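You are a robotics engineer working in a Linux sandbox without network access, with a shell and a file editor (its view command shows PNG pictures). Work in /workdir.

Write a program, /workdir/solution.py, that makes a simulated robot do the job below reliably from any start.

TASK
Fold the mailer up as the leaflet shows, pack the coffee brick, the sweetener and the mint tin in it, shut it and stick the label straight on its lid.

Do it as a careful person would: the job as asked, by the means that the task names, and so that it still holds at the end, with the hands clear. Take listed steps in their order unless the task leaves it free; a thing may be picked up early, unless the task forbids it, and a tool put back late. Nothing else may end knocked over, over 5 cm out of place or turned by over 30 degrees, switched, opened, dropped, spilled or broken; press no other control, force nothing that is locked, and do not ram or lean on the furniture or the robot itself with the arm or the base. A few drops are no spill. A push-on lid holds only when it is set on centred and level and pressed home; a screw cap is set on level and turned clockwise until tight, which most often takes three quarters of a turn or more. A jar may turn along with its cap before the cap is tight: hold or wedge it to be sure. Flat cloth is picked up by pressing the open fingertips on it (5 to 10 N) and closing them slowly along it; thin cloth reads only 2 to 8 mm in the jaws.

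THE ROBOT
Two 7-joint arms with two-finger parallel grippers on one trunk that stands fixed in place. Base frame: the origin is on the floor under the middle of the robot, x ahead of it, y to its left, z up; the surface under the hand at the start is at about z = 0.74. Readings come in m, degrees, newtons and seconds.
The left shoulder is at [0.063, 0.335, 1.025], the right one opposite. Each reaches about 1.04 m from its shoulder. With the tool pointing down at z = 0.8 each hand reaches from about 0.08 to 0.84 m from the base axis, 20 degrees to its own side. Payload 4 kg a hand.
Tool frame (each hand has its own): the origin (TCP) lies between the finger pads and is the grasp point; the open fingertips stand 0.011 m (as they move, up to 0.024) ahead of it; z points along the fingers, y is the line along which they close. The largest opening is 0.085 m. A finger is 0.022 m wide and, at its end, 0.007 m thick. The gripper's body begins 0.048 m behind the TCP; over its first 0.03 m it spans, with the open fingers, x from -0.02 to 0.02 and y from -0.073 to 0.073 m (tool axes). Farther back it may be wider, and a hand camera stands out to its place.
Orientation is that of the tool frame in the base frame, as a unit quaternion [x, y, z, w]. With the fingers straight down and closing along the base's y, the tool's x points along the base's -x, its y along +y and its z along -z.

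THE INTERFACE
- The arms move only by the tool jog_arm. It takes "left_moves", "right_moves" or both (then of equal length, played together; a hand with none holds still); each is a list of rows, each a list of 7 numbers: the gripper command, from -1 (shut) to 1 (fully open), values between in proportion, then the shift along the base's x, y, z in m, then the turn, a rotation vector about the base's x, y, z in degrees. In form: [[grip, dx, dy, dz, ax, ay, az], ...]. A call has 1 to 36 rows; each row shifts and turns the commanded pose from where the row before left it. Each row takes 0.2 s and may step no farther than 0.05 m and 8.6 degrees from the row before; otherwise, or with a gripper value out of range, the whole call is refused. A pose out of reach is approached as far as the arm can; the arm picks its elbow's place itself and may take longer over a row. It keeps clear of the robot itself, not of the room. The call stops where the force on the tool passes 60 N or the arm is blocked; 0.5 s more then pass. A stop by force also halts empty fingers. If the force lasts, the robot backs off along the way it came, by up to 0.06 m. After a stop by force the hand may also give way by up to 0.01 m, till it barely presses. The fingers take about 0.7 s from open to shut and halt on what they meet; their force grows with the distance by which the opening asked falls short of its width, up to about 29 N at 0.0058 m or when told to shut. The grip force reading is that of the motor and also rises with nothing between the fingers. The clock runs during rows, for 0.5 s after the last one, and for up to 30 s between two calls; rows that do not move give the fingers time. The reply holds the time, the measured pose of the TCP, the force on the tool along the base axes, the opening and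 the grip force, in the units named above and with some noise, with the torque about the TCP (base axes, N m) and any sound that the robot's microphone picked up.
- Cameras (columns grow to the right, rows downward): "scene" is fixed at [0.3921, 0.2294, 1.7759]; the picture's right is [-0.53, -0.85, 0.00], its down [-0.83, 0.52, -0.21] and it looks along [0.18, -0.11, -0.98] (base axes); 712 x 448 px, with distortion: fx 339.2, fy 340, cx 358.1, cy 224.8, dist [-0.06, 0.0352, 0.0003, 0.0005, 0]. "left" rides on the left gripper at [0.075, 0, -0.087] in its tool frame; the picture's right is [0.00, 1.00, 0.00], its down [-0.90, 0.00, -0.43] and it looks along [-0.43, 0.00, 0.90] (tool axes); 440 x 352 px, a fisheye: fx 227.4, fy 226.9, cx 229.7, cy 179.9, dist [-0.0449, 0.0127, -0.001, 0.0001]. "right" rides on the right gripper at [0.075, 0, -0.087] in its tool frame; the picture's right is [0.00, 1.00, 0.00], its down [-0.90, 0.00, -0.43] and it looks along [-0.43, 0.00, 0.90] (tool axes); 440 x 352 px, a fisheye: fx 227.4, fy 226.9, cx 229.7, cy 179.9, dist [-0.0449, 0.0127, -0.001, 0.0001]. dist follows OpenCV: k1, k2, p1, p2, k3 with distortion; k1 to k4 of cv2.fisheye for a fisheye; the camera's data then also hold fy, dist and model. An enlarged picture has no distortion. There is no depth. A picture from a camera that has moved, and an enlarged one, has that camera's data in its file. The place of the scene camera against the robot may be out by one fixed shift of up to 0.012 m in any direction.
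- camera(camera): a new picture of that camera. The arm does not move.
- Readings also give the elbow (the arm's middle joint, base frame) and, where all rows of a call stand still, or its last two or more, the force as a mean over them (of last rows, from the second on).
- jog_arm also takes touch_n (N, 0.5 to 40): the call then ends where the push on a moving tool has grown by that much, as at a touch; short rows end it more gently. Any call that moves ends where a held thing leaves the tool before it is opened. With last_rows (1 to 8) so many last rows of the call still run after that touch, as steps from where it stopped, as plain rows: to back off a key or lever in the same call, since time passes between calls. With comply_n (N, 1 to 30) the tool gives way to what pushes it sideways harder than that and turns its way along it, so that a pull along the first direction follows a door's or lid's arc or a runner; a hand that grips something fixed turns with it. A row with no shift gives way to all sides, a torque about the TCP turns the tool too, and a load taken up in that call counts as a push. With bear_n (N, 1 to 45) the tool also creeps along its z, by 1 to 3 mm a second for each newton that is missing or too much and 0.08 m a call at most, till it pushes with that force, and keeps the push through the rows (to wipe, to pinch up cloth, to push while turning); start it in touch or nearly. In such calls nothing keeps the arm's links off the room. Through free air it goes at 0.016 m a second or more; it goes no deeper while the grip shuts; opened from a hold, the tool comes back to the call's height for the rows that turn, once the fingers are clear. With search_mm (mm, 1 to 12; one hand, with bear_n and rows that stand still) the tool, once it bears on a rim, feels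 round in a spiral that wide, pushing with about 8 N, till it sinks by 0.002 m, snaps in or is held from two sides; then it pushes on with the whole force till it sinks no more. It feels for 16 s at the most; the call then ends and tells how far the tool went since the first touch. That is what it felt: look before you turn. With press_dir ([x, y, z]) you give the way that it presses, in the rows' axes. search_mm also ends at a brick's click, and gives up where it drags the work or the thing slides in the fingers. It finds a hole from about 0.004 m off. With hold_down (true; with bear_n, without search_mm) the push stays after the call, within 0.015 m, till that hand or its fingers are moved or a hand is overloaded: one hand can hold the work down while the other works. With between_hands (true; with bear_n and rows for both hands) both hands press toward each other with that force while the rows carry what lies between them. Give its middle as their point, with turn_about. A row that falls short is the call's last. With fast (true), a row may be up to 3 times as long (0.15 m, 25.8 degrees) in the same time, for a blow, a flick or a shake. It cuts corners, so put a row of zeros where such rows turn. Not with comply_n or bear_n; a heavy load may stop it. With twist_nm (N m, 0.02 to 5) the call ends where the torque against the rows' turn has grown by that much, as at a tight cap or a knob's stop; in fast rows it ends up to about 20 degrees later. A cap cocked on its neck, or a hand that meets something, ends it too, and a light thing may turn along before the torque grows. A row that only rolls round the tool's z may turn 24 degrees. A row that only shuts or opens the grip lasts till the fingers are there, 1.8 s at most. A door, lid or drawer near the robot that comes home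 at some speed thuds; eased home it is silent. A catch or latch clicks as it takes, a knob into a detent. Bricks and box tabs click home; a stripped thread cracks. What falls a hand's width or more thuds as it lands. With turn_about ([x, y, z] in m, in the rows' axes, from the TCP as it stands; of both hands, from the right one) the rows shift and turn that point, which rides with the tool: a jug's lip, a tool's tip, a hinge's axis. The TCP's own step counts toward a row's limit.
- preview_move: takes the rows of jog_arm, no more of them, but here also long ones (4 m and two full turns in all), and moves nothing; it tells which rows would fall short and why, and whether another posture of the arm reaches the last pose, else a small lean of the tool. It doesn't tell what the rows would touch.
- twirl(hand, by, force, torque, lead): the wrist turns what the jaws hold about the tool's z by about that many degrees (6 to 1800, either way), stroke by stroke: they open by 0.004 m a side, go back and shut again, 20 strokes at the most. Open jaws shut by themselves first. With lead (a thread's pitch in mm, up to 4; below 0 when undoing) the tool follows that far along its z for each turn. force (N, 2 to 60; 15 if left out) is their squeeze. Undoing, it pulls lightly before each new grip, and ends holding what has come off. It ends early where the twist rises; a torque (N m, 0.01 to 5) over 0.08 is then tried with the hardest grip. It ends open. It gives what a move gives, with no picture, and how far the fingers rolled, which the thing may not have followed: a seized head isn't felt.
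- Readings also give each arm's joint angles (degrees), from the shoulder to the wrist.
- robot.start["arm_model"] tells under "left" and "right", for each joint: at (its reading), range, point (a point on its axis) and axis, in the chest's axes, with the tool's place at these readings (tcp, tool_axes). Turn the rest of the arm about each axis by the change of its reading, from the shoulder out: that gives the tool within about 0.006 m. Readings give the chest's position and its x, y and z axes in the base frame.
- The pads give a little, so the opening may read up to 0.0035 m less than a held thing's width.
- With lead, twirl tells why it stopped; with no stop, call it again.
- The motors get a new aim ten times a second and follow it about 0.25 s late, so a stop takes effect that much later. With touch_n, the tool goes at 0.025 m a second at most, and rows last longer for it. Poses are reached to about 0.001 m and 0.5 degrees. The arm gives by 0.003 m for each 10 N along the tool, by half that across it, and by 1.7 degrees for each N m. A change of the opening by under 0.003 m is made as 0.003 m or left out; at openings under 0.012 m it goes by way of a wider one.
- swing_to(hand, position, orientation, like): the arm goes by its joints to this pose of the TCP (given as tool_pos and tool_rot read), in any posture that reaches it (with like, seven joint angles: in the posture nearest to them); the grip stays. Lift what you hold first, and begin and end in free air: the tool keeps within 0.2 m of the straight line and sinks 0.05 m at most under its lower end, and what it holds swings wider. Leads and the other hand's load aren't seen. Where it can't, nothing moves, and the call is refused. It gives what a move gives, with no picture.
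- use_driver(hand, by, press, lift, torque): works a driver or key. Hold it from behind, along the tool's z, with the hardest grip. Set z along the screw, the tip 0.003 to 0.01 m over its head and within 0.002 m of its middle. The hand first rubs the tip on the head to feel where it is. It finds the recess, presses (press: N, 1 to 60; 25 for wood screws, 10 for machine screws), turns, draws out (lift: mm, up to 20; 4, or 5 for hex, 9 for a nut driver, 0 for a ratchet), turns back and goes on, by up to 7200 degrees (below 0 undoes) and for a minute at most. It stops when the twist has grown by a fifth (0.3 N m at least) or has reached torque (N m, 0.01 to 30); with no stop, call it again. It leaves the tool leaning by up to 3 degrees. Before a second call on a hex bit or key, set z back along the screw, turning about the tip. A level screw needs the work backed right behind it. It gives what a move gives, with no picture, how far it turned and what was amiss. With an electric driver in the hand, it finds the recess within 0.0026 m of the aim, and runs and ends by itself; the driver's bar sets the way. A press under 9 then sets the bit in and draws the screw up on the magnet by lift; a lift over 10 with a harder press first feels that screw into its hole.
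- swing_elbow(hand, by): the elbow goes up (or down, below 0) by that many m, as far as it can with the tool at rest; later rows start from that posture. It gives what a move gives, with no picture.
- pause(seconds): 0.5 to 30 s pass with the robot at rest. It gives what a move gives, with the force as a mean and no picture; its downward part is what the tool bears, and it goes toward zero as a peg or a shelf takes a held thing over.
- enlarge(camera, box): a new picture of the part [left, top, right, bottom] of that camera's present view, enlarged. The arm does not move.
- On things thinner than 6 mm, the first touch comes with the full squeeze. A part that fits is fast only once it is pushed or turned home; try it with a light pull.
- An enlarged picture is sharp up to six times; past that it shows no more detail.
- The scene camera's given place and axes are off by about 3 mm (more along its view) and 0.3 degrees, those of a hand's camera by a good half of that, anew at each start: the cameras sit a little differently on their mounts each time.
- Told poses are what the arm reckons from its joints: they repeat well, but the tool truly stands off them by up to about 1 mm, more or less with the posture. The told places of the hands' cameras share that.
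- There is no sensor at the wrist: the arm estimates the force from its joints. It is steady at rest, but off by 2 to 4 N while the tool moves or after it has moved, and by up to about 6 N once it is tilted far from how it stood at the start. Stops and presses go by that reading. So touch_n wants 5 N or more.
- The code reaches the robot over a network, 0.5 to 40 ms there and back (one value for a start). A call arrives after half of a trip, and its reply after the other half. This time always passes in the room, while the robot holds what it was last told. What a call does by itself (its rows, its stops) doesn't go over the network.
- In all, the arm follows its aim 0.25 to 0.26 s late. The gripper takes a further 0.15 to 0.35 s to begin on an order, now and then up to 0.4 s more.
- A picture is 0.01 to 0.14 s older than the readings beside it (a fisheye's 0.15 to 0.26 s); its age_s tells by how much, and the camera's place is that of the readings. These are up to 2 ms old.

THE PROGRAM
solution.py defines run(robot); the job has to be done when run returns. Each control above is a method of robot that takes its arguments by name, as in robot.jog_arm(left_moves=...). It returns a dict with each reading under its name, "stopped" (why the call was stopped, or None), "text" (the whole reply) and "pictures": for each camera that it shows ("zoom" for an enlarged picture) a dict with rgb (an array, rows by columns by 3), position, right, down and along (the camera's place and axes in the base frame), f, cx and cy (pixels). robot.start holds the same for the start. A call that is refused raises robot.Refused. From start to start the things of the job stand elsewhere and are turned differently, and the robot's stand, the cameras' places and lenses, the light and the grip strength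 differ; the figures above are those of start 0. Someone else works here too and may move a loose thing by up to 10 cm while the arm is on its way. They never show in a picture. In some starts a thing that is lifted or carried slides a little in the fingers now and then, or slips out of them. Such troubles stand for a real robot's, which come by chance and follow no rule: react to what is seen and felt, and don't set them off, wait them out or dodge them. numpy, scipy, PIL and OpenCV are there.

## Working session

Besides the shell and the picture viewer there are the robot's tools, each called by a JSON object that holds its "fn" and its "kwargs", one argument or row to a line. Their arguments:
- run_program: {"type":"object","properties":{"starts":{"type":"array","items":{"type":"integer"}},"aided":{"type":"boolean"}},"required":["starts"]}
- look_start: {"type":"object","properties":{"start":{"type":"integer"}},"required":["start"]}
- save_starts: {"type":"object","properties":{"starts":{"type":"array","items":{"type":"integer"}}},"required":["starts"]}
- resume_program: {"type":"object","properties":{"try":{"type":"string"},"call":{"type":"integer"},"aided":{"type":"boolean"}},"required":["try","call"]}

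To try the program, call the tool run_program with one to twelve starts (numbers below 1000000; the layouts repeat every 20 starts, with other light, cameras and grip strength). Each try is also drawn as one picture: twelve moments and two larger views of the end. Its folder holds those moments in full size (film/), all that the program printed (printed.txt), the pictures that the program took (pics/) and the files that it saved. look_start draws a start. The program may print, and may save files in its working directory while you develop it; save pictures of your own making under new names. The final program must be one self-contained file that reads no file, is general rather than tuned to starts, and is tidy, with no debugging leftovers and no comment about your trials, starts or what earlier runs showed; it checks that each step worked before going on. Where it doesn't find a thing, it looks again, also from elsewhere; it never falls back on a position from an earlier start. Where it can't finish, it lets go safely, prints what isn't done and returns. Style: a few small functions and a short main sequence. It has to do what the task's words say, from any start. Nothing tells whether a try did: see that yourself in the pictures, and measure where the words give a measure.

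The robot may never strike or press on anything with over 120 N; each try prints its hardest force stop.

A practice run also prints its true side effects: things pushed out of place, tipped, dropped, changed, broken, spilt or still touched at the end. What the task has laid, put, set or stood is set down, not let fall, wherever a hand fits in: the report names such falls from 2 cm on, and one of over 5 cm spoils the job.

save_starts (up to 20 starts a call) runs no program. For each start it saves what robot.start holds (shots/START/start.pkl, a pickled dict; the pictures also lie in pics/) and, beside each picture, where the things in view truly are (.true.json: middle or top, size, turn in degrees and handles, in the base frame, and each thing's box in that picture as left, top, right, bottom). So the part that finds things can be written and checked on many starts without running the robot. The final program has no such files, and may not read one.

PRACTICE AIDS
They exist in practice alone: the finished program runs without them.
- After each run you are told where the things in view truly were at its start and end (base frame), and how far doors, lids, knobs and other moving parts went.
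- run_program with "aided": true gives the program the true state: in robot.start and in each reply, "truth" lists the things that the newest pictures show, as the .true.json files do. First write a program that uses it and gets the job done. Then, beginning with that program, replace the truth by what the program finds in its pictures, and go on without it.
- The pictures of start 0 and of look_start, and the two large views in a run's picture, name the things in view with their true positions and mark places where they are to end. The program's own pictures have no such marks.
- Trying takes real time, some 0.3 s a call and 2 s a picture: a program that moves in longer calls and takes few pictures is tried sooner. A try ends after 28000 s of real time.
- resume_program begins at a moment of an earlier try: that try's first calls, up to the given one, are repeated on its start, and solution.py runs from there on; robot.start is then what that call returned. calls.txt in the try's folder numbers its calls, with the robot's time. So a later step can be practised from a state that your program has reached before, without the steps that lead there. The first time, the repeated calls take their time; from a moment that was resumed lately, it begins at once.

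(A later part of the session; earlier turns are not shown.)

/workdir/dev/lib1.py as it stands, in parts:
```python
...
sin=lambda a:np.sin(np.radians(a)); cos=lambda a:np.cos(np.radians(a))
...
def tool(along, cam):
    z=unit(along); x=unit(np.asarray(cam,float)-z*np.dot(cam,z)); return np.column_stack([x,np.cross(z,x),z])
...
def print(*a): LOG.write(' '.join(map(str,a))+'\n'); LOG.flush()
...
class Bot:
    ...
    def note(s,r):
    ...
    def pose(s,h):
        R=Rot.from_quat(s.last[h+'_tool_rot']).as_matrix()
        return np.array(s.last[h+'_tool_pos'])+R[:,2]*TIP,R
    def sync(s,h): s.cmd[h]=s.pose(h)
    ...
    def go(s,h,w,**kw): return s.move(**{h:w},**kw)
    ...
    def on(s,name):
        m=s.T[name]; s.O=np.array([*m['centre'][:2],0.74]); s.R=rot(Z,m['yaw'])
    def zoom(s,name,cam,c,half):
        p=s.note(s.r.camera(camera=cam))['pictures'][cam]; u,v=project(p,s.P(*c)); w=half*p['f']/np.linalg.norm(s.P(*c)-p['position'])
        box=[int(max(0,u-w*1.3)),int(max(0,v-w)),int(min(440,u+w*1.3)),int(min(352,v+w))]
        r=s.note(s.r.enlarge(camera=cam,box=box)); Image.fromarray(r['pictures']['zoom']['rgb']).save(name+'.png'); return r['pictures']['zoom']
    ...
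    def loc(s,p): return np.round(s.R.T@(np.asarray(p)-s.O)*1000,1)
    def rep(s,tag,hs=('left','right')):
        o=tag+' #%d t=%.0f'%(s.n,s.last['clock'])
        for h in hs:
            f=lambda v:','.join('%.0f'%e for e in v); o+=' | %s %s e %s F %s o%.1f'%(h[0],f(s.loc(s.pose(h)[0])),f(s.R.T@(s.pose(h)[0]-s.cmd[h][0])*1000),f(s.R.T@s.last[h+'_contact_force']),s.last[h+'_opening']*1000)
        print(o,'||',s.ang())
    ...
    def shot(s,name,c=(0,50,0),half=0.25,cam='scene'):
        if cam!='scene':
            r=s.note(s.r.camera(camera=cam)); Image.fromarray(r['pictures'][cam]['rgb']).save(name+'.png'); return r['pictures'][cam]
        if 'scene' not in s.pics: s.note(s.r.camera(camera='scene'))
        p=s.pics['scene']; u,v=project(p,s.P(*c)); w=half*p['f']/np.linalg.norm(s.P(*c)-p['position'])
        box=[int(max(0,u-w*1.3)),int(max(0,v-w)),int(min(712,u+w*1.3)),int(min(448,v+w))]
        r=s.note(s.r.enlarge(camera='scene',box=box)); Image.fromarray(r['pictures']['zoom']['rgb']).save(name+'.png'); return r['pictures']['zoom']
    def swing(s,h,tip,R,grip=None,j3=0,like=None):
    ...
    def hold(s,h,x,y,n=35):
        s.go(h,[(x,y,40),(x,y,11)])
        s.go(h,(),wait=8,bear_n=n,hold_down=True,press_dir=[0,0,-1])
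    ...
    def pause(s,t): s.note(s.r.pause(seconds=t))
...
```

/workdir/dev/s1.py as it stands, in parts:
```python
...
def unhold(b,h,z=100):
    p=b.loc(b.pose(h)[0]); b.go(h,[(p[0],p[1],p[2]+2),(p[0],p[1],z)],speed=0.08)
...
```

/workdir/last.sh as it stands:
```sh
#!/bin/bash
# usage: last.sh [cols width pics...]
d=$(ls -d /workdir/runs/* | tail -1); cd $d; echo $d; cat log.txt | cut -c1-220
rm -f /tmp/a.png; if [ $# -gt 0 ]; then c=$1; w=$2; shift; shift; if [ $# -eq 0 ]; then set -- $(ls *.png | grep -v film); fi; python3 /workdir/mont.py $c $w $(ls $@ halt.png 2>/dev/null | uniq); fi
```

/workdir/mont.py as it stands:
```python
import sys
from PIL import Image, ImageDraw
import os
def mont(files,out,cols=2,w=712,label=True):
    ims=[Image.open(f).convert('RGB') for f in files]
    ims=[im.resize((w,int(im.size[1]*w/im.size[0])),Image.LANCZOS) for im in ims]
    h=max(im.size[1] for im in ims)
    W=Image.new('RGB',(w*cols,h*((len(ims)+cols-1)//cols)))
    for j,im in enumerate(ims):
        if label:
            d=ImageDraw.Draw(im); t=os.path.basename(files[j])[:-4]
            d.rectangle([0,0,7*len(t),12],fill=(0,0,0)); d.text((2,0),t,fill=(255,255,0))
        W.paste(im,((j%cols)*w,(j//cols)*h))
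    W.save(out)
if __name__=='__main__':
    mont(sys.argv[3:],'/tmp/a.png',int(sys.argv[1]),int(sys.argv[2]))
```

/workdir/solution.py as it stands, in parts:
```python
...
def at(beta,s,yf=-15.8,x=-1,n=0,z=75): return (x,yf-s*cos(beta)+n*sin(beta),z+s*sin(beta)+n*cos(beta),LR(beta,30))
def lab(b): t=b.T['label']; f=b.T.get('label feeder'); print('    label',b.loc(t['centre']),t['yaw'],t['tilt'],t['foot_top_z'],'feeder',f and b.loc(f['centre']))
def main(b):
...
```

```bash
cd /workdir && ./last.sh | sed 's/||.*//'; tail -3 $(ls -d runs/* | tail -1)/printed.txt; cd $(ls -d runs/* | tail -1); python3 /workdir/mont.py 3 400 z0.png z1.png z4.png z6.png z8.png z10.png
```

```text
/workdir/runs/058_start2
   swing right [-24.1, 48.7, -12.5, 60.6, -22.1, 75.6, -78.3]
   swing left [68.4, 39.6, 18.0, 110.7, -8.7, -32.0, 66.4]
in #12 t=805 | l -1,-27,82 e -0,0,0 F -2,1,1 o32.4 
shut #14 t=808 | l -1,-30,83 e 0,0,-0 F -1,2,1 o0.4 
    label [ 0.  0. 83.] -100.0 0 [0.814, 0.832] feeder [-0.2 35.5 37. ]
up #17 t=809 | l -1,-24,89 e 0,-0,-0 F -2,1,0 o0.4 
    label [ 1.   0.2 89. ] -100.0 0 [0.814, 0.843] feeder [-0.2 35.5 37. ]
peel4 #22 t=811 | l -1,-24,89 e -0,2,-4 F 2,5,-4 o0.4 
    label [ 1.   0.2 89. ] -100.0 0 [0.814, 0.843] feeder [-0.2 35.5 37. ]
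peel8 #25 t=812 | l -1,-24,89 e -0,4,-7 F 5,10,-8 o0.4 
    label [ 1.   0.2 89. ] -100.0 0 [0.814, 0.843] feeder [-0.2 35.5 37. ]
peel12 #28 t=814 | l -1,-24,89 e -0,5,-10 F 6,13,-11 o0.4 
    label [ 1.   0.2 89. ] -100.0 0 [0.814, 0.843] feeder [-0.2 35.5 37. ]
peel16 #31 t=815 | l -2,-25,90 e -1,7,-13 F 8,17,-13 o0.4 
    label [ 1.   0.2 89. ] -100.0 0 [0.814, 0.843] feeder [-0.2 35.5 37. ]
peel20 #34 t=816 | l -2,-25,90 e -1,4,-16 F 6,14,-13 o0.4 
    label [ 1.   0.2 89. ] -100.0 0 [0.814, 0.843] feeder [-0.2 35.5 37. ]
peel26 #37 t=818 | l -4,-27,95 e -3,-0,-17 F 1,6,-10 o0.4 
    label [ 1.   0.2 89. ] -100.0 0 [0.814, 0.844] feeder [-0.2 35.5 37. ]
peel34 #40 t=820 | l -3,-27,102 e -2,-5,-17 F -2,0,-9 o1.2 
    label [ 1.   0.2 90. ] -100.0 0 [0.814, 0.845] feeder [-0.2 35.5 37. ]
peel45 #43 t=821 | l 1,-16,128 e 2,1,0 F -1,-1,-1 o0.0 
    label [ 0.  0. 75.] -100.0 0 [0.814, 0.816] feeder [-0.2 35.5 37. ]
   STOP stopped in row 1 (left hand): the held thing left the tool; the commanded pose is now the 
peel60 #47 t=825 | l -1,-11,141 e 0,-1,0 F -1,1,1 o0.0 
    label [ 0.  0. 75.] -100.0 0 [0.814, 0.816] feeder [-0.2 35.5 37. ]
```

View /tmp/a.png

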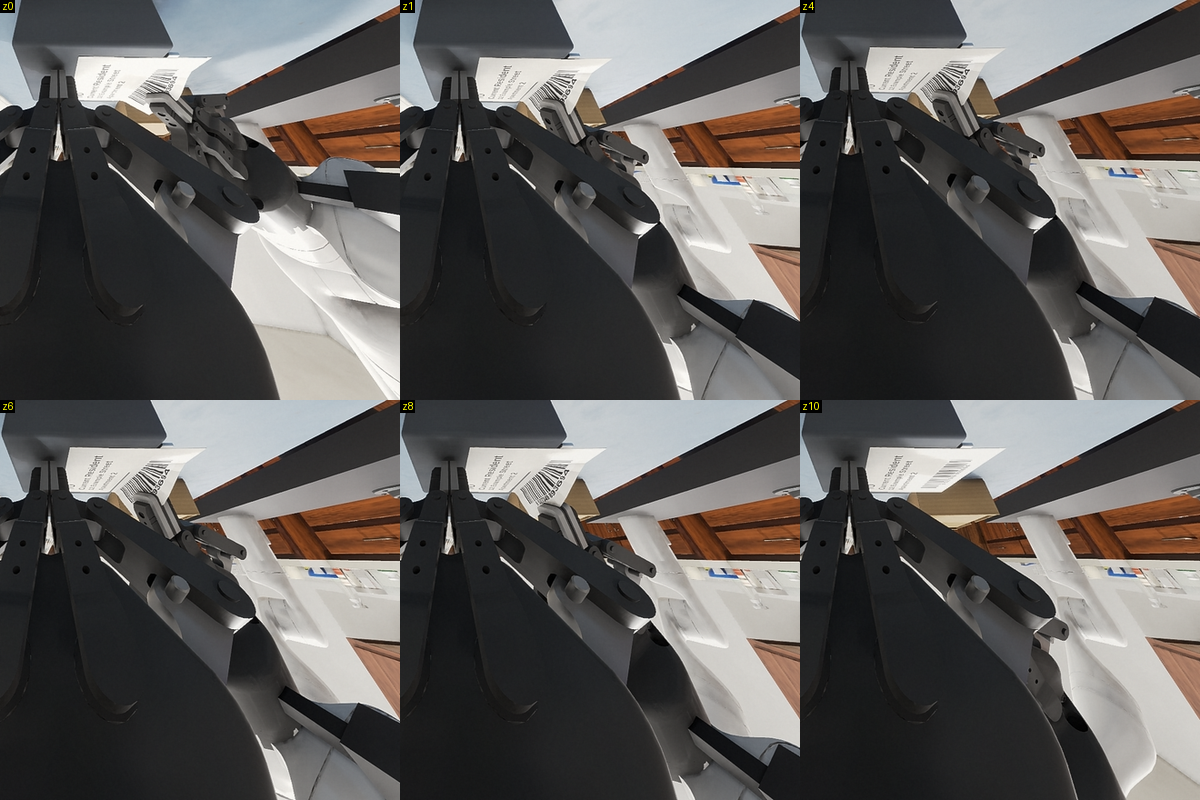

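```bash
cd /workdir && cat > dev/e6.py <<'EOF'
def LR(beta,a):
    f=np.array([0,cos(beta),-sin(beta)]); return tool(cos(a)*f+sin(a)*X,(cos(a)*X-sin(a)*f)*np.sign(a))
def at(beta,s,yf=-15.8,x=-1,n=0,z=75,a=35): return (x,yf-s*cos(beta)+n*sin(beta),z+s*sin(beta)+n*cos(beta),LR(beta,a))
def lab(b):
    b.note(b.r.camera(camera='left')); t=b.T['label']; f=b.T.get('label feeder'); print('    label',b.loc(t['centre']),t['yaw'],t['tilt'],t['foot_top_z'],'feeder',f and b.loc(f['centre']))
def main(b):
    b.only=('x',); h='left'
    b.note(b.r.camera(camera='scene')); b.on('label')
    b.swing('right',(25,62,180),tool((-0.6,0,-1),(1,0,0)),0)
    hold(b,'right',20,62,z=80)
    b.swing(h,(-70,-110,200),LR(30,35),32,like=[40,45,0,110,20,-50,50])
    b.go(h,at(30,60,x=-25)); b.go(h,at(30,13),speed=0.04,wait=1); b.rep('in',[h])
    b.go(h,(*at(30,15),16),wait=2);  b.go(h,(*at(30,16),0),wait=3); b.rep('shut',[h])
    for beta in (15,0,45,90,115):
        b.go(h,at(beta,16),speed=0.03,wait=1); b.rep('beta%d'%beta,[h])
        for d in (3,8):
            b.go(h,at(beta,16+d),speed=0.02,wait=8); b.rep(' pull%d'%d,[h])
        lab(b)
        b.go(h,at(beta,16),speed=0.03)
    b.shot('z',c=(0,0,75),half=0.1)
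EOF
cat dev/lib1.py dev/s1.py dev/e6.py > solution.py
```

```text
(no output)
```

{"fn": "run_program", "kwargs": {
  "starts": [2],
  "aided": true
}}

```text
start 2: the program ran to its end; ended at 64 s after 35 calls; force stops 0; side effects: parcel label feed is still touched; parcel label is still touched; picture: runs/059_start2/film.png
truly, at the start (base frame, m): mailer middle [0.445, -0.063, 0.741], turned -80.0 degrees; coffee brick middle [0.381, 0.233, 0.751], turned -73.0 degrees; mailer inside top [0.449, -0.063, 0.743], turned -80.0 degrees; sweetener middle [0.478, 0.256, 0.75], turned 18.0 degrees; mint tin middle [0.58, 0.189, 0.75], turned -108.0 degrees; label middle [0.611, -0.319, 0.815], turned -100.0 degrees; mailer right outer wall middle [0.469, -0.199, 0.741], turned to 0.0 degrees (shut 90.0, open 0.0); mailer right wall top middle [0.476, -0.236, 0.741], turned to 0.0 degrees (shut 90.0, open 0.0); mailer right back ear middle [0.566, -0.174, 0.741], turned to 0.0 degrees (shut 90.0, open 0.0); mailer right inner wall middle [0.483, -0.273, 0.741], turned to 0.0 degrees (shut 90.0, open 0.0); mailer right front ear middle [0.37, -0.209, 0.741], turned to -0.0 degrees (shut 90.0, open 0.0); label feeder middle [0.646, -0.325, 0.777], turned -100.0 degrees; mailer left back ear middle [0.52, 0.082, 0.741], turned to 0.0 degrees (shut 90.0, open 0.0); mailer left inner wall middle [0.407, 0.146, 0.741], turned to 0.0 degrees (shut 90.0, open 0.0); mailer back wall middle [0.544, -0.045, 0.741], turned to -0.0 degrees (shut 90.0, open 0.0); mailer left lid wing middle [0.622, 0.089, 0.741], turned to 0.0 degrees (shut 90.0, open 0.0)
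truly, at the end (base frame, m): mailer middle [0.445, -0.063, 0.741], turned -80.0 degrees; mailer inside top [0.449, -0.063, 0.743], turned -80.0 degrees; sweetener middle [0.478, 0.256, 0.75], turned 18.0 degrees; mint tin middle [0.58, 0.189, 0.75], turned -108.0 degrees; label middle [0.611, -0.321, 0.831], turned -100.0 degrees; label feeder middle [0.646, -0.325, 0.777], turned -100.0 degrees; mailer right inner wall middle [0.483, -0.273, 0.741], turned to 0.0 degrees (shut 90.0, open 0.0); mailer right back ear middle [0.566, -0.174, 0.741], turned to 0.0 degrees (shut 90.0, open 0.0); mailer right wall top middle [0.476, -0.236, 0.741], turned to 0.0 degrees (shut 90.0, open 0.0); mailer right outer wall middle [0.469, -0.199, 0.741], turned to 0.0 degrees (shut 90.0, open 0.0); mailer right lid wing middle [0.664, -0.144, 0.741], turned to 0.0 degrees (shut 90.0, open 0.0); pod tier middle [0.66, -0.55, 0.755], turned -90.0 degrees; green coffee capsule middle [0.53, -0.52, 0.762], turned -23.0 degrees; mailer right front ear middle [0.37, -0.209, 0.741], turned to -0.0 degrees (shut 90.0, open 0.0); purple coffee capsule middle [0.445, -0.52, 0.762], turned -90.0 degrees; mailer back wall middle [0.544, -0.045, 0.741], turned to -0.0 degrees (shut 90.0, open 0.0)
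truly, parts that move: mailer right outer wall turns from 90 (shut) to 0 (open) degrees: 0 at the start, 0 to 0 on the way, 0 at the end; mailer right wall top turns from 90 (shut) to 0 (open) degrees: 0 at the start, 0 to 0 on the way, 0 at the end; mailer right back ear turns from 90 (shut) to 0 (open) degrees: 0 at the start, 0 to 0 on the way, 0 at the end; mailer right inner wall turns from 90 (shut) to 0 (open) degrees: 0 at the start, 0 to 0 on the way, 0 at the end; mailer right front ear turns from 90 (shut) to 0 (open) degrees: -0 at the start, -0 to -0 on the way, -0 at the end; mailer left back ear turns from 90 (shut) to 0 (open) degrees: 0 at the start, 0 to 0 on the way, 0 at the end; mailer left inner wall turns from 90 (shut) to 0 (open) degrees: 0 at the start, 0 to 0 on the way, 0 at the end; mailer back wall turns from 90 (shut) to 0 (open) degrees: -0 at the start, -0 to -0 on the way, -0 at the end
```

```bash
cd /workdir && ./last.sh | sed 's/||.*//'; tail -3 $(ls -d runs/* | tail -1)/printed.txt
```

```text
/workdir/runs/059_start2
   swing right [-23.7, 48.6, -11.6, 60.6, -22.6, 75.9, -78.2]
   swing left [58.2, 39.4, 8.5, 112.0, -0.4, -37.0, 66.1]
in #11 t=31 | l -1,-27,81 e -0,-0,-0 F -2,1,2 o32.0 
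shut #13 t=34 | l -1,-30,83 e 0,-0,0 F -1,1,1 o0.4 
beta15 #14 t=35 | l -1,-31,79 e -0,-0,0 F -2,1,2 o0.4 
 pull3 #15 t=37 | l -1,-31,79 e 0,3,-1 F 1,7,2 o0.4 
 pull8 #16 t=40 | l -2,-32,80 e -1,7,-2 F 4,16,2 o0.4 
    label [ 0.  0. 79.] -100.0 0 [0.814, 0.824] feeder [-0.2 35.5 37. ]
beta0 #19 t=42 | l -2,-32,75 e -1,-0,0 F -5,1,4 o0.4 
 pull3 #20 t=44 | l -2,-32,75 e -1,3,0 F -2,8,2 o0.4 
 pull8 #21 t=46 | l -2,-32,75 e -1,8,0 F 1,18,2 o0.4 
    label [ 0.  0. 75.] -100.0 0 [0.814, 0.816] feeder [-0.2 35.5 37. ]
beta45 #24 t=49 | l -2,-28,87 e -1,-1,1 F -6,-2,1 o0.4 
 pull3 #25 t=52 | l -2,-28,87 e -2,1,-2 F -3,4,-3 o0.4 
 pull8 #26 t=54 | l -3,-28,87 e -2,5,-5 F 1,11,-8 o0.4 
    label [ 0.  0. 86.] -100.0 0 [0.814, 0.838] feeder [-0.2 35.5 37. ]
beta90 #29 t=58 | l -1,-17,91 e 0,-1,0 F -1,1,0 o0.4 
 pull3 #30 t=60 | l -1,-17,94 e 0,-1,-0 F -0,1,-2 o0.4 
 pull8 #31 t=62 | l -1,-17,99 e 0,-1,-0 F -1,1,-4 o0.4 
    label [ 2.   0.3 91. ] -100.0 0 [0.814, 0.847] feeder [-0.2 35.5 37. ]
   TEXT left hand out of reach, approached as far as the arm can: row 1 (row 1: joint 4 at its end (1 is at the shoulder); short by 0.005 m and 6.0 degrees)
   STOP 
HALT #34 t=64 | l 0,-16,98 e 0,0,0 F 1,1,4 o0.4 | r 20,62,81 e -2,6,22 F -0,-2,33 o0.0 
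```

```bash
cd /workdir/runs/059_start2; ls pics; python3 /workdir/mont.py 3 480 pics/*left.png halt.png
```

```text
000_left.json
000_left.png
000_right.json
000_right.png
000_scene.json
000_scene.png
001_scene.json
001_scene.png
022_left.json
022_left.png
028_left.json
028_left.png
034_left.json
034_left.png
040_left.json
040_left.png
044_zoom.json
044_zoom.png
```

View /tmp/a.png

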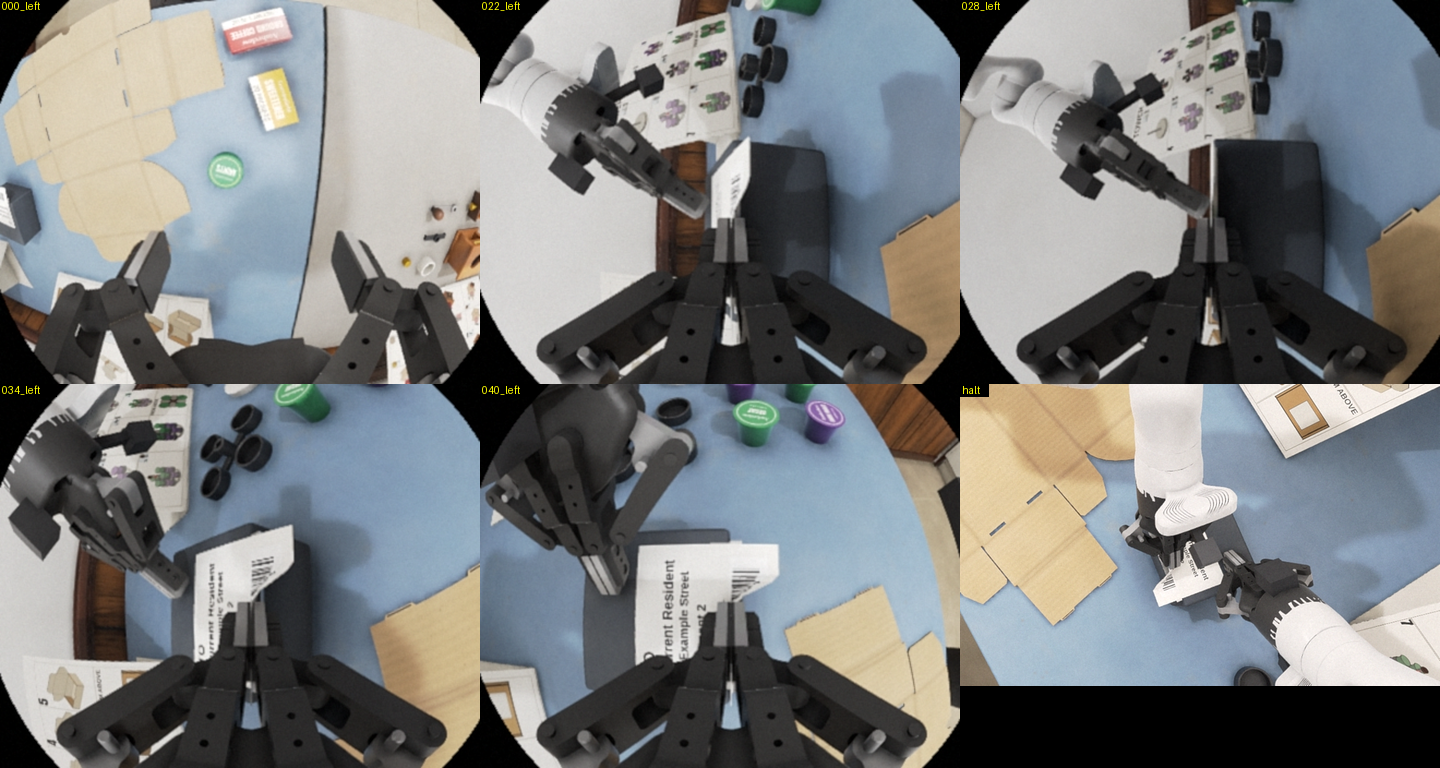

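```bash
cd /workdir && cat > dev/e6.py <<'EOF'
def LR(beta,a):
    f=np.array([0,cos(beta),-sin(beta)]); return tool(cos(a)*f+sin(a)*X,(cos(a)*X-sin(a)*f)*np.sign(a))
def at(beta,s,yf=-15.8,x=2,n=0,z=75,a=35): return (x,yf-s*cos(beta)+n*sin(beta),z+s*sin(beta)+n*cos(beta),LR(beta,a))
def lab(b,n):
    b.zoom(n,'left',(0,0,80),0.05); t=b.T['label']; f=b.T.get('label feeder'); print('    label',b.loc(t['centre']),t['yaw'],t['tilt'],t['foot_top_z'],t['size'],'feeder',f and b.loc(f['centre']))
def main(b):
    b.only=('x',); h='left'
    b.note(b.r.camera(camera='scene')); b.on('label')
    b.swing('right',(25,62,180),tool((-0.6,0,-1),(1,0,0)),0)
    hold(b,'right',20,62,z=80)
    b.swing(h,(-70,-110,200),LR(30,35),32,like=[40,45,0,110,20,-50,50])
    b.go(h,at(30,60,x=-25)); b.go(h,at(30,13),speed=0.04,wait=1); b.rep('in',[h])
    b.go(h,(*at(30,15),16),wait=2);  b.go(h,(*at(30,16),0),wait=3); b.rep('shut',[h])
    b.go(h,[at(t,16) for t in (50,70,90)],speed=0.03,wait=1); b.rep('beta',[h]); lab(b,'z0')
    for i,d in enumerate((3,8,16,30,50)):
        b.go(h,at(90,16+d,-15.8+max(0,d-8)*0.6),speed=0.02,wait=4); b.rep(' pull%d'%d,[h]); lab(b,'z%d'%(i+1))
EOF
cat dev/lib1.py dev/s1.py dev/e6.py > solution.py
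```

```text
(no output)
```

{"fn": "run_program", "kwargs": {
  "starts": [3],
  "aided": true
}}

```text
start 3: the program ran to its end; ended at 56 s after 32 calls; force stops 0; side effects: parcel label feed is still touched; picture: runs/060_start3/film.png
truly, at the start (base frame, m): mailer middle [0.381, 0.104, 0.741], turned -130.0 degrees; coffee brick middle [0.311, 0.345, 0.751], turned 108.0 degrees; mailer inside top [0.384, 0.102, 0.743], turned -130.0 degrees; sweetener middle [0.412, 0.373, 0.75], turned -45.0 degrees; mint tin middle [0.686, 0.294, 0.75], turned -86.0 degrees; label middle [0.481, -0.273, 0.815], turned -75.0 degrees; mailer right back ear middle [0.374, -0.059, 0.741], turned to 0.0 degrees (shut 90.0, open 0.0); mailer right outer wall middle [0.292, -0.001, 0.741], turned to 0.0 degrees (shut 90.0, open 0.0); mailer left inner wall middle [0.518, 0.268, 0.741], turned to 0.0 degrees (shut 90.0, open 0.0); mailer right wall top middle [0.268, -0.03, 0.741], turned to 0.0 degrees (shut 90.0, open 0.0); mailer back wall middle [0.458, 0.039, 0.741], turned to -0.0 degrees (shut 90.0, open 0.0); mailer right lid wing middle [0.459, -0.116, 0.741], turned to 0.0 degrees (shut 90.0, open 0.0); mailer left wall top middle [0.494, 0.239, 0.741], turned to 0.0 degrees (shut 90.0, open 0.0); mailer right inner wall middle [0.244, -0.059, 0.741], turned to 0.0 degrees (shut 90.0, open 0.0); mailer left front ear middle [0.388, 0.268, 0.741], turned to -0.0 degrees (shut 90.0, open 0.0); mailer lid middle [0.534, -0.025, 0.741], turned to -0.0 degrees (shut 90.0, open 0.0)
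truly, at the end (base frame, m): mailer middle [0.381, 0.104, 0.741], turned -130.0 degrees; coffee brick middle [0.311, 0.345, 0.751], turned 108.0 degrees; mailer inside top [0.384, 0.102, 0.743], turned -130.0 degrees; mint tin middle [0.686, 0.294, 0.75], turned -86.0 degrees; label middle [0.481, -0.274, 0.815], turned -75.0 degrees; label feeder middle [0.516, -0.264, 0.777], turned -75.0 degrees; pod tier middle [0.56, -0.45, 0.755], turned -90.0 degrees; green coffee capsule middle [0.43, -0.42, 0.762], turned -23.0 degrees; mailer right lid wing middle [0.459, -0.116, 0.741], turned to 0.0 degrees (shut 90.0, open 0.0); mailer tuck flap middle [0.608, -0.086, 0.741], turned to -0.0 degrees (shut 90.0, open 0.0); purple coffee capsule middle [0.345, -0.42, 0.762], turned -90.0 degrees; purple coffee capsule middle [0.43, -0.505, 0.762], turned 4.0 degrees; mailer right back ear middle [0.374, -0.059, 0.741], turned to 0.0 degrees (shut 90.0, open 0.0); mailer lid middle [0.534, -0.025, 0.741], turned to -0.0 degrees (shut 90.0, open 0.0); green coffee capsule middle [0.345, -0.505, 0.762], turned 71.0 degrees; mailer back wall middle [0.458, 0.039, 0.741], turned to -0.0 degrees (shut 90.0, open 0.0)
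truly, parts that move: mailer right back ear turns from 90 (shut) to 0 (open) degrees: 0 at the start, 0 to 0 on the way, 0 at the end; mailer right outer wall turns from 90 (shut) to 0 (open) degrees: 0 at the start, 0 to 0 on the way, 0 at the end; mailer left inner wall turns from 90 (shut) to 0 (open) degrees: 0 at the start, 0 to 0 on the way, 0 at the end; mailer right wall top turns from 90 (shut) to 0 (open) degrees: 0 at the start, 0 to 0 on the way, 0 at the end; mailer back wall turns from 90 (shut) to 0 (open) degrees: -0 at the start, -0 to -0 on the way, -0 at the end; mailer right lid wing turns from 90 (shut) to 0 (open) degrees: 0 at the start, 0 to 0 on the way, 0 at the end; mailer left wall top turns from 90 (shut) to 0 (open) degrees: 0 at the start, 0 to 0 on the way, 0 at the end; mailer right inner wall turns from 90 (shut) to 0 (open) degrees: 0 at the start, 0 to 0 on the way, 0 at the end
```

```bash
cd /workdir && ./last.sh | sed 's/||.*//'; tail -3 $(ls -d runs/* | tail -1)/printed.txt; cd $(ls -d runs/* | tail -1); python3 /workdir/mont.py 3 400 $(ls z?.png halt.png 2>/dev/null)
```

```text
/workdir/runs/060_start3
   swing right [-20.8, 40.3, -14.7, 78.1, -19.4, 76.3, -59.9]
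   swing left [52.7, 58.3, -58.5, 105.9, -62.8, -96.0, 119.2]
in #11 t=37 | l 2,-26,82 e -0,1,0 F -1,-4,-1 o31.5 
shut #13 t=40 | l 1,-29,83 e -1,0,0 F -4,-1,2 o0.3 
beta #14 t=43 | l 1,-16,91 e -1,0,0 F 0,3,1 o0.3 
    label [ 2.3  8.7 91. ] -75.0 0 [0.814, 0.848] [0.095, 0.095, 0.0] feeder [ 0.4 36.1 37. ]
 pull3 #17 t=44 | l 1,-16,92 e -1,0,-2 F 1,3,-1 o0.3 
    label [ 3.3  8.4 91. ] -75.0 0 [0.814, 0.848] [0.095, 0.095, 0.0] feeder [ 0.4 36.1 37. ]
 pull8 #20 t=46 | l 1,-16,96 e -1,-0,-3 F -1,2,-6 o0.3 
    label [ 3.3  8.4 91. ] -75.0 0 [0.814, 0.848] [0.095, 0.095, 0.0] feeder [ 0.4 36.1 37. ]
 pull16 #23 t=49 | l 2,-15,105 e -0,-4,-2 F -1,-2,-8 o0.3 
    label [ 1.  -0.3 91. ] -75.0 0 [0.814, 0.847] [0.095, 0.095, 0.0] feeder [ 0.4 36.1 37. ]
   STOP stopped in row 9 (left hand): the held thing left the tool; the commanded pose is now the 
 pull30 #27 t=53 | l 2,-3,121 e 0,-0,0 F 0,-0,1 o0.0 
    label [ 1.  -0.3 75. ] -75.0 0 [0.814, 0.816] [0.095, 0.095, 0.0] feeder [ 0.4 36.1 37. ]
 pull50 #30 t=56 | l 2,8,140 e 1,-1,-1 F 1,-2,1 o0.0 
    label [ 1.  -0.3 75. ] -75.0 0 [0.814, 0.816] [0.095, 0.095, 0.0] feeder [ 0.4 36.1 37. ]
```

View /tmp/a.png

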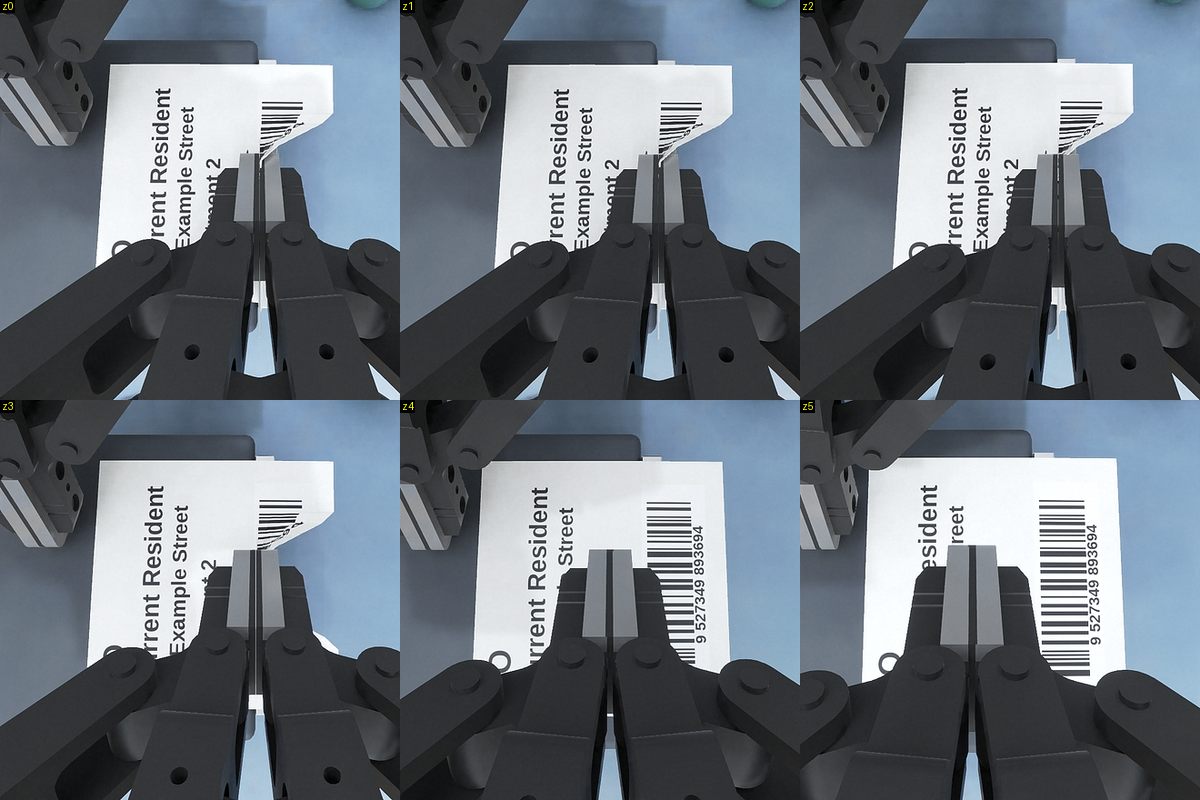

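```bash
cd /workdir && cat > dev/e6.py <<'EOF'
def LR(beta,a):
    f=np.array([0,cos(beta),-sin(beta)]); return tool(cos(a)*f+sin(a)*X,(cos(a)*X-sin(a)*f)*np.sign(a))
def at(beta,s,yf=-15.8,x=2,n=0,z=75,a=35): return (x,yf-s*cos(beta)+n*sin(beta),z+s*sin(beta)+n*cos(beta),LR(beta,a))
def lab(b,n=None):
    b.note(b.r.camera(camera='left')); t=b.T['label']; f=b.T.get('label feeder'); print('    label',b.loc(t['centre']),t['yaw'],t['tilt'],t['foot_top_z'],'feeder',f and b.loc(f['centre'])); return t['foot_top_z'][1]>0.853
def grab(b,h):
    b.go(h,(*at(30,60,x=-25),32)); b.go(h,at(30,13),speed=0.04,wait=1)
    b.go(h,(*at(30,15),16),wait=2);  b.go(h,(*at(30,16),0),wait=3); b.rep('shut',[h])
def main(b):
    b.only=('x',); h='left'
    b.on('label')
    grab(b,h)
    b.go(h,[at(t,16) for t in (50,70,90)],speed=0.03,wait=1); b.rep('beta',[h]); lab(b)
    b.go(h,at(90,56,5),speed=0.22,wait=2); b.rep('brisk',[h])
    if lab(b): return
    b.go(h,(*at(60,60,x=-25),32)); grab(b,h)
    b.go(h,[at(t,16) for t in (50,75)],speed=0.03,wait=1); b.rep('beta',[h]); lab(b)
    for d in range(2,18,2):
        r=b.go(h,at(75,16+d),speed=0.02,wait=3); print(d,b.loc(b.pose(h)[0]),b.R.T@r['left_contact_force'],r['left_finger_force'],r['left_opening'],r.get('sound'))
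        if d in (6,): print(r['text'])
    lab(b)
EOF
cat dev/lib1.py dev/s1.py dev/e6.py > solution.py; sed -n 8,14p runs/060_start3/calls.txt
```

```text
8 32.3 s swing_to
9 33.6 s jog_arm
10 34.9 s jog_arm
11 37.0 s jog_arm
12 38.2 s jog_arm
13 40.1 s jog_arm
14 42.6 s jog_arm
```

{"fn": "resume_program", "kwargs": {
  "try": "060_start3",
  "call": 9,
  "aided": true
}}

```text
start 3: the program ran to its end; ended at 45 s after 8 calls; force stops 0; side effects: parcel label feed is still touched; picture: runs/061_start3/film.png
truly, at the start (base frame, m): mailer middle [0.381, 0.104, 0.741], turned -130.0 degrees; coffee brick middle [0.311, 0.345, 0.751], turned 108.0 degrees; mailer inside top [0.384, 0.102, 0.743], turned -130.0 degrees; sweetener middle [0.412, 0.373, 0.75], turned -45.0 degrees; mint tin middle [0.686, 0.294, 0.75], turned -86.0 degrees; label middle [0.481, -0.273, 0.815], turned -75.0 degrees; mailer right back ear middle [0.374, -0.059, 0.741], turned to 0.0 degrees (shut 90.0, open 0.0); mailer right outer wall middle [0.292, -0.001, 0.741], turned to 0.0 degrees (shut 90.0, open 0.0); mailer left inner wall middle [0.518, 0.268, 0.741], turned to 0.0 degrees (shut 90.0, open 0.0); mailer right wall top middle [0.268, -0.03, 0.741], turned to 0.0 degrees (shut 90.0, open 0.0); mailer back wall middle [0.458, 0.039, 0.741], turned to -0.0 degrees (shut 90.0, open 0.0); mailer right lid wing middle [0.459, -0.116, 0.741], turned to 0.0 degrees (shut 90.0, open 0.0); mailer left wall top middle [0.494, 0.239, 0.741], turned to 0.0 degrees (shut 90.0, open 0.0); mailer right inner wall middle [0.244, -0.059, 0.741], turned to 0.0 degrees (shut 90.0, open 0.0); mailer left front ear middle [0.388, 0.268, 0.741], turned to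 -0.0 degrees (shut 90.0, open 0.0); mailer lid middle [0.534, -0.025, 0.741], turned to -0.0 degrees (shut 90.0, open 0.0)
truly, at the end (base frame, m): mailer middle [0.381, 0.104, 0.741], turned -130.0 degrees; coffee brick middle [0.311, 0.345, 0.751], turned 108.0 degrees; mailer inside top [0.384, 0.102, 0.743], turned -130.0 degrees; mint tin middle [0.686, 0.294, 0.75], turned -86.0 degrees; label middle [0.495, -0.271, 0.837], turned -75.0 degrees; label feeder middle [0.519, -0.263, 0.782], turned -75.0 degrees; pod tier middle [0.56, -0.45, 0.755], turned -90.0 degrees; green coffee capsule middle [0.43, -0.42, 0.762], turned -23.0 degrees; mailer right lid wing middle [0.459, -0.116, 0.741], turned to 0.0 degrees (shut 90.0, open 0.0); purple coffee capsule middle [0.345, -0.42, 0.762], turned -90.0 degrees; mailer tuck flap middle [0.608, -0.086, 0.741], turned to -0.0 degrees (shut 90.0, open 0.0); mailer right back ear middle [0.374, -0.059, 0.741], turned to 0.0 degrees (shut 90.0, open 0.0); purple coffee capsule middle [0.43, -0.505, 0.762], turned 4.0 degrees; mailer lid middle [0.534, -0.025, 0.741], turned to -0.0 degrees (shut 90.0, open 0.0); green coffee capsule middle [0.345, -0.505, 0.762], turned 71.0 degrees; mailer back wall middle [0.458, 0.039, 0.741], turned to -0.0 degrees (shut 90.0, open 0.0)
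truly, parts that move: mailer right back ear turns from 90 (shut) to 0 (open) degrees: 0 at the start, 0 to 0 on the way, 0 at the end; mailer right outer wall turns from 90 (shut) to 0 (open) degrees: 0 at the start, 0 to 0 on the way, 0 at the end; mailer left inner wall turns from 90 (shut) to 0 (open) degrees: 0 at the start, 0 to 0 on the way, 0 at the end; mailer right wall top turns from 90 (shut) to 0 (open) degrees: 0 at the start, 0 to 0 on the way, 0 at the end; mailer back wall turns from 90 (shut) to 0 (open) degrees: -0 at the start, -0 to -0 on the way, -0 at the end; mailer right lid wing turns from 90 (shut) to 0 (open) degrees: 0 at the start, 0 to 0 on the way, 0 at the end; mailer left wall top turns from 90 (shut) to 0 (open) degrees: 0 at the start, 0 to 0 on the way, 0 at the end; mailer right inner wall turns from 90 (shut) to 0 (open) degrees: 0 at the start, 0 to 0 on the way, 0 at the end
```

```bash
cd /workdir && ./last.sh | sed 's/||.*//'; tail -3 $(ls -d runs/* | tail -1)/printed.txt
```

```text
/workdir/runs/061_start3
shut #4 t=41 | l 3,-30,84 e 1,-0,1 F -0,-3,2 o0.3 
beta #5 t=43 | l 2,-16,91 e 0,-0,0 F 1,-1,2 o0.3 
    label [ 2.3  8.7 91. ] -75.0 0 [0.814, 0.848] feeder [ 0.4 36.1 37. ]
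brisk #7 t=45 | l -0,-8,107 e -2,-13,-24 F -1,-9,-16 o0.7 
    label [ 1.7 14.  97. ] -75.0 4 [0.818, 0.856] feeder [ 0.2 39.3 42. ]
```

```bash
cd /workdir && cat > dev/e6.py <<'EOF'
def LR(beta,a):
    f=np.array([0,cos(beta),-sin(beta)]); return tool(cos(a)*f+sin(a)*X,(cos(a)*X-sin(a)*f)*np.sign(a))
def at(beta,s,yf=-15.8,x=-32,n=0,z=75,a=35): return (x,yf-s*cos(beta)+n*sin(beta),z+s*sin(beta)+n*cos(beta),LR(beta,a))
def lab(b,n=None):
    b.note(b.r.camera(camera='left')); t=b.T['label']; f=b.T.get('label feeder'); print('    label',b.loc(t['centre']),t['yaw'],t['tilt'],t['foot_top_z'],'feeder',f and b.loc(f['centre'])); return t['foot_top_z'][1]>0.853
def grab(b,h):
    b.go(h,(*at(30,60,x=-55),32)); b.go(h,at(30,13),speed=0.04,wait=1)
    b.go(h,(*at(30,15),16),wait=2);  b.go(h,(*at(30,16),0),wait=3); b.rep('shut',[h])
def main(b):
    b.only=('x',); h='left'
    b.on('label')
    unhold(b,'right',130); b.sync('right'); hold(b,'right',25,20,z=80,n=38)
    grab(b,h)
    for d in (3,6,10,15,20,28):
        b.go(h,at(30,16,z=75+d),speed=0.02,wait=3); b.rep('up%d'%d,[h]); lab(b)
        if d in(10,28): b.zoom('z%d'%d,'left',(0,0,80),0.06); b.zoom('y%d'%d,'right',(0,0,80),0.06)
    b.pause(20); b.rep('wait',[h]); lab(b)
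EOF
cat dev/lib1.py dev/s1.py dev/e6.py > solution.py
```

```text
(no output)
```

{"fn": "resume_program", "kwargs": {
  "try": "060_start3",
  "call": 9,
  "aided": true
}}

```text
start 3: the program ran to its end; ended at 78 s after 31 calls; force stops 0; side effects: parcel label is still touched; picture: runs/062_start3/film.png
truly, at the start (base frame, m): mailer middle [0.381, 0.104, 0.741], turned -130.0 degrees; coffee brick middle [0.311, 0.345, 0.751], turned 108.0 degrees; mailer inside top [0.384, 0.102, 0.743], turned -130.0 degrees; sweetener middle [0.412, 0.373, 0.75], turned -45.0 degrees; mint tin middle [0.686, 0.294, 0.75], turned -86.0 degrees; label middle [0.481, -0.273, 0.815], turned -75.0 degrees; mailer right back ear middle [0.374, -0.059, 0.741], turned to 0.0 degrees (shut 90.0, open 0.0); mailer right outer wall middle [0.292, -0.001, 0.741], turned to 0.0 degrees (shut 90.0, open 0.0); mailer left inner wall middle [0.518, 0.268, 0.741], turned to 0.0 degrees (shut 90.0, open 0.0); mailer right wall top middle [0.268, -0.03, 0.741], turned to 0.0 degrees (shut 90.0, open 0.0); mailer back wall middle [0.458, 0.039, 0.741], turned to -0.0 degrees (shut 90.0, open 0.0); mailer right lid wing middle [0.459, -0.116, 0.741], turned to 0.0 degrees (shut 90.0, open 0.0); mailer left wall top middle [0.494, 0.239, 0.741], turned to 0.0 degrees (shut 90.0, open 0.0); mailer right inner wall middle [0.244, -0.059, 0.741], turned to 0.0 degrees (shut 90.0, open 0.0); mailer left front ear middle [0.388, 0.268, 0.741], turned to -0.0 degrees (shut 90.0, open 0.0); mailer lid middle [0.534, -0.025, 0.741], turned to -0.0 degrees (shut 90.0, open 0.0)
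truly, at the end (base frame, m): mailer middle [0.381, 0.104, 0.741], turned -130.0 degrees; coffee brick middle [0.311, 0.345, 0.751], turned 108.0 degrees; sweetener middle [0.412, 0.373, 0.75], turned -45.0 degrees; mint tin middle [0.686, 0.294, 0.75], turned -86.0 degrees; label middle [0.485, -0.274, 0.831], turned -75.0 degrees; label feeder middle [0.516, -0.264, 0.777], turned -75.0 degrees; green coffee capsule middle [0.43, -0.42, 0.762], turned -23.0 degrees; mailer right lid wing middle [0.459, -0.116, 0.741], turned to 0.0 degrees (shut 90.0, open 0.0); pod tier middle [0.56, -0.45, 0.755], turned -90.0 degrees; purple coffee capsule middle [0.345, -0.42, 0.762], turned -90.0 degrees; mailer right back ear middle [0.374, -0.059, 0.741], turned to 0.0 degrees (shut 90.0, open 0.0); purple coffee capsule middle [0.43, -0.505, 0.762], turned 4.0 degrees; mailer tuck flap middle [0.608, -0.086, 0.741], turned to -0.0 degrees (shut 90.0, open 0.0); mailer lid middle [0.534, -0.025, 0.741], turned to -0.0 degrees (shut 90.0, open 0.0); green coffee capsule middle [0.345, -0.505, 0.762], turned 71.0 degrees; mailer right inner wall middle [0.244, -0.059, 0.741], turned to 0.0 degrees (shut 90.0, open 0.0)
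truly, parts that move: mailer right back ear turns from 90 (shut) to 0 (open) degrees: 0 at the start, 0 to 0 on the way, 0 at the end; mailer right outer wall turns from 90 (shut) to 0 (open) degrees: 0 at the start, 0 to 0 on the way, 0 at the end; mailer left inner wall turns from 90 (shut) to 0 (open) degrees: 0 at the start, 0 to 0 on the way, 0 at the end; mailer right wall top turns from 90 (shut) to 0 (open) degrees: 0 at the start, 0 to 0 on the way, 0 at the end; mailer back wall turns from 90 (shut) to 0 (open) degrees: -0 at the start, -0 to -0 on the way, -0 at the end; mailer right lid wing turns from 90 (shut) to 0 (open) degrees: 0 at the start, 0 to 0 on the way, 0 at the end; mailer left wall top turns from 90 (shut) to 0 (open) degrees: 0 at the start, 0 to 0 on the way, 0 at the end; mailer right inner wall turns from 90 (shut) to 0 (open) degrees: 0 at the start, 0 to 0 on the way, 0 at the end
```

```bash
cd /workdir && ./last.sh | sed 's/||.*//'; tail -3 $(ls -d runs/* | tail -1)/printed.txt; cd $(ls -d runs/* | tail -1); python3 /workdir/mont.py 4 350 $(ls z*.png y*.png halt.png 2>/dev/null)
```

```text
/workdir/runs/062_start3
shut #9 t=47 | l -31,-29,83 e 1,1,0 F -1,-1,1 o0.3 
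up3 #10 t=49 | l -31,-28,84 e 1,1,-3 F -1,-0,-5 o0.3 
    label [ 0.5  1.9 83. ] -75.0 0 [0.814, 0.832] feeder [ 0.4 36.1 37. ]
up6 #12 t=50 | l -32,-28,84 e 0,2,-5 F -0,1,-10 o0.7 
    label [ 1.7  2.6 84. ] -75.0 0 [0.814, 0.833] feeder [ 0.4 36.1 37. ]
up10 #14 t=52 | l -32,-28,84 e 0,2,-9 F 3,3,-15 o0.7 
    label [ 1.7  2.6 84. ] -75.0 0 [0.814, 0.834] feeder [ 0.4 36.1 37. ]
up15 #20 t=54 | l -32,-28,85 e 0,2,-13 F 4,3,-21 o1.0 
    label [ 1.7  2.6 85. ] -75.0 0 [0.814, 0.835] feeder [ 0.4 36.1 37. ]
up20 #22 t=55 | l -31,-28,86 e 1,2,-17 F 7,3,-23 o1.8 
    label [ 1.7  2.6 85. ] -75.0 0 [0.814, 0.836] feeder [ 0.4 36.1 37. ]
up28 #24 t=57 | l -32,-28,86 e 0,2,-25 F 11,5,-23 o1.8 
    label [ 0.8  2.9 85. ] -75.0 0 [0.814, 0.837] feeder [ 0.4 36.1 37. ]
wait #30 t=78 | l -30,-30,100 e 2,-1,-11 F 4,0,-19 o4.6 
    label [ 2.   3.6 91. ] -75.0 0 [0.814, 0.847] feeder [ 0.4 36.1 37. ]
```

View /tmp/a.png

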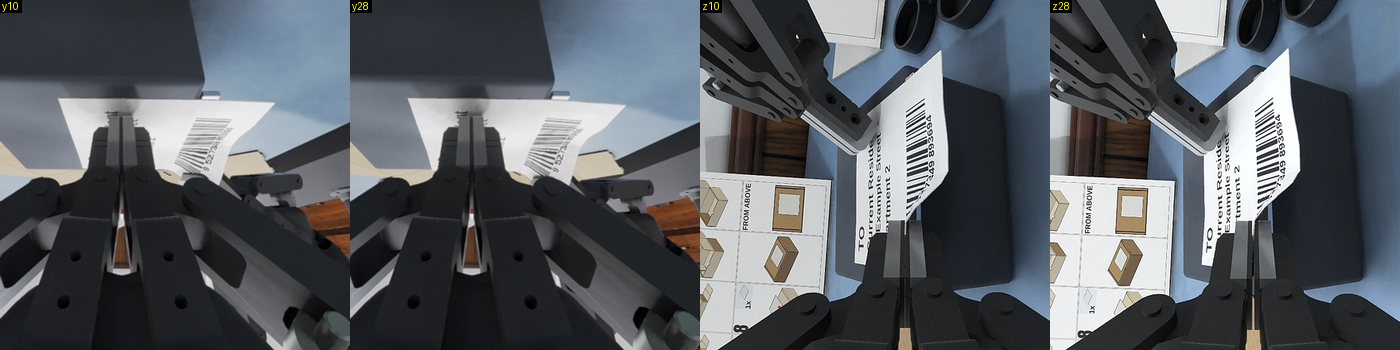

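```bash
cd /workdir && cat > dev/e6.py <<'EOF'
def LR(beta): return tool((0,cos(beta),-sin(beta)),(-1,0,0))
def at(beta,s,yf=-15.8,x=0,z=75): return (x,yf-s*cos(beta),z+s*sin(beta),LR(beta))
def lab(b,h):
    b.note(b.r.camera(camera=h)); t=b.T['label']; f=b.T.get('label feeder'); print('    label',b.loc(t['centre']),t['yaw'],t['tilt'],t['foot_top_z'],'feeder',f and b.loc(f['centre']))
    if np.linalg.norm(np.subtract(t['centre'],f['centre']))>0.07: b.zoom('off',h,b.loc(t['centre']),0.07); raise Halt
def main(b):
    b.only=('x',); h='right'
    b.note(b.r.camera(camera='scene')); b.on('label')
    b.swing(h,(0,-100,160),LR(8),24,like=[0,55,0,120,20,-70,70])
    b.go(h,at(8,60)); b.go(h,at(8,11),speed=0.04,wait=1); b.rep('in',[h])
    b.go(h,(0,),wait=5); b.rep('shut',[h]); lab(b,h)
    b.go(h,(0,-60,77),speed=0.15,wait=2); b.rep('back',[h]); lab(b,h)
    b.go(h,(0,-60,100),speed=0.1,wait=2); b.rep('up',[h]); lab(b,h)
    b.go(h,(0,-60,77),speed=0.1,wait=2); b.go(h,(0,-60,65,LR(-10)),speed=0.05,wait=2); b.rep('down',[h]); lab(b,h)
    b.go(h,(0,-60,77,LR(8)),speed=0.1,wait=2); b.go(h,(0,-30,77),speed=0.1,wait=2); b.rep('push',[h]); lab(b,h)
    b.go(h,(25,-30,77),speed=0.1,wait=2); b.rep('side',[h]); lab(b,h)
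    b.go(h,(20,),wait=3); b.go(h,(25,-70,77),speed=0.05,wait=2); b.rep('open',[h]); lab(b,h); b.zoom('z',h,(0,0,75),0.07)
EOF
cat dev/lib1.py dev/s1.py dev/e6.py > solution.py
```

```text
(no output)
```

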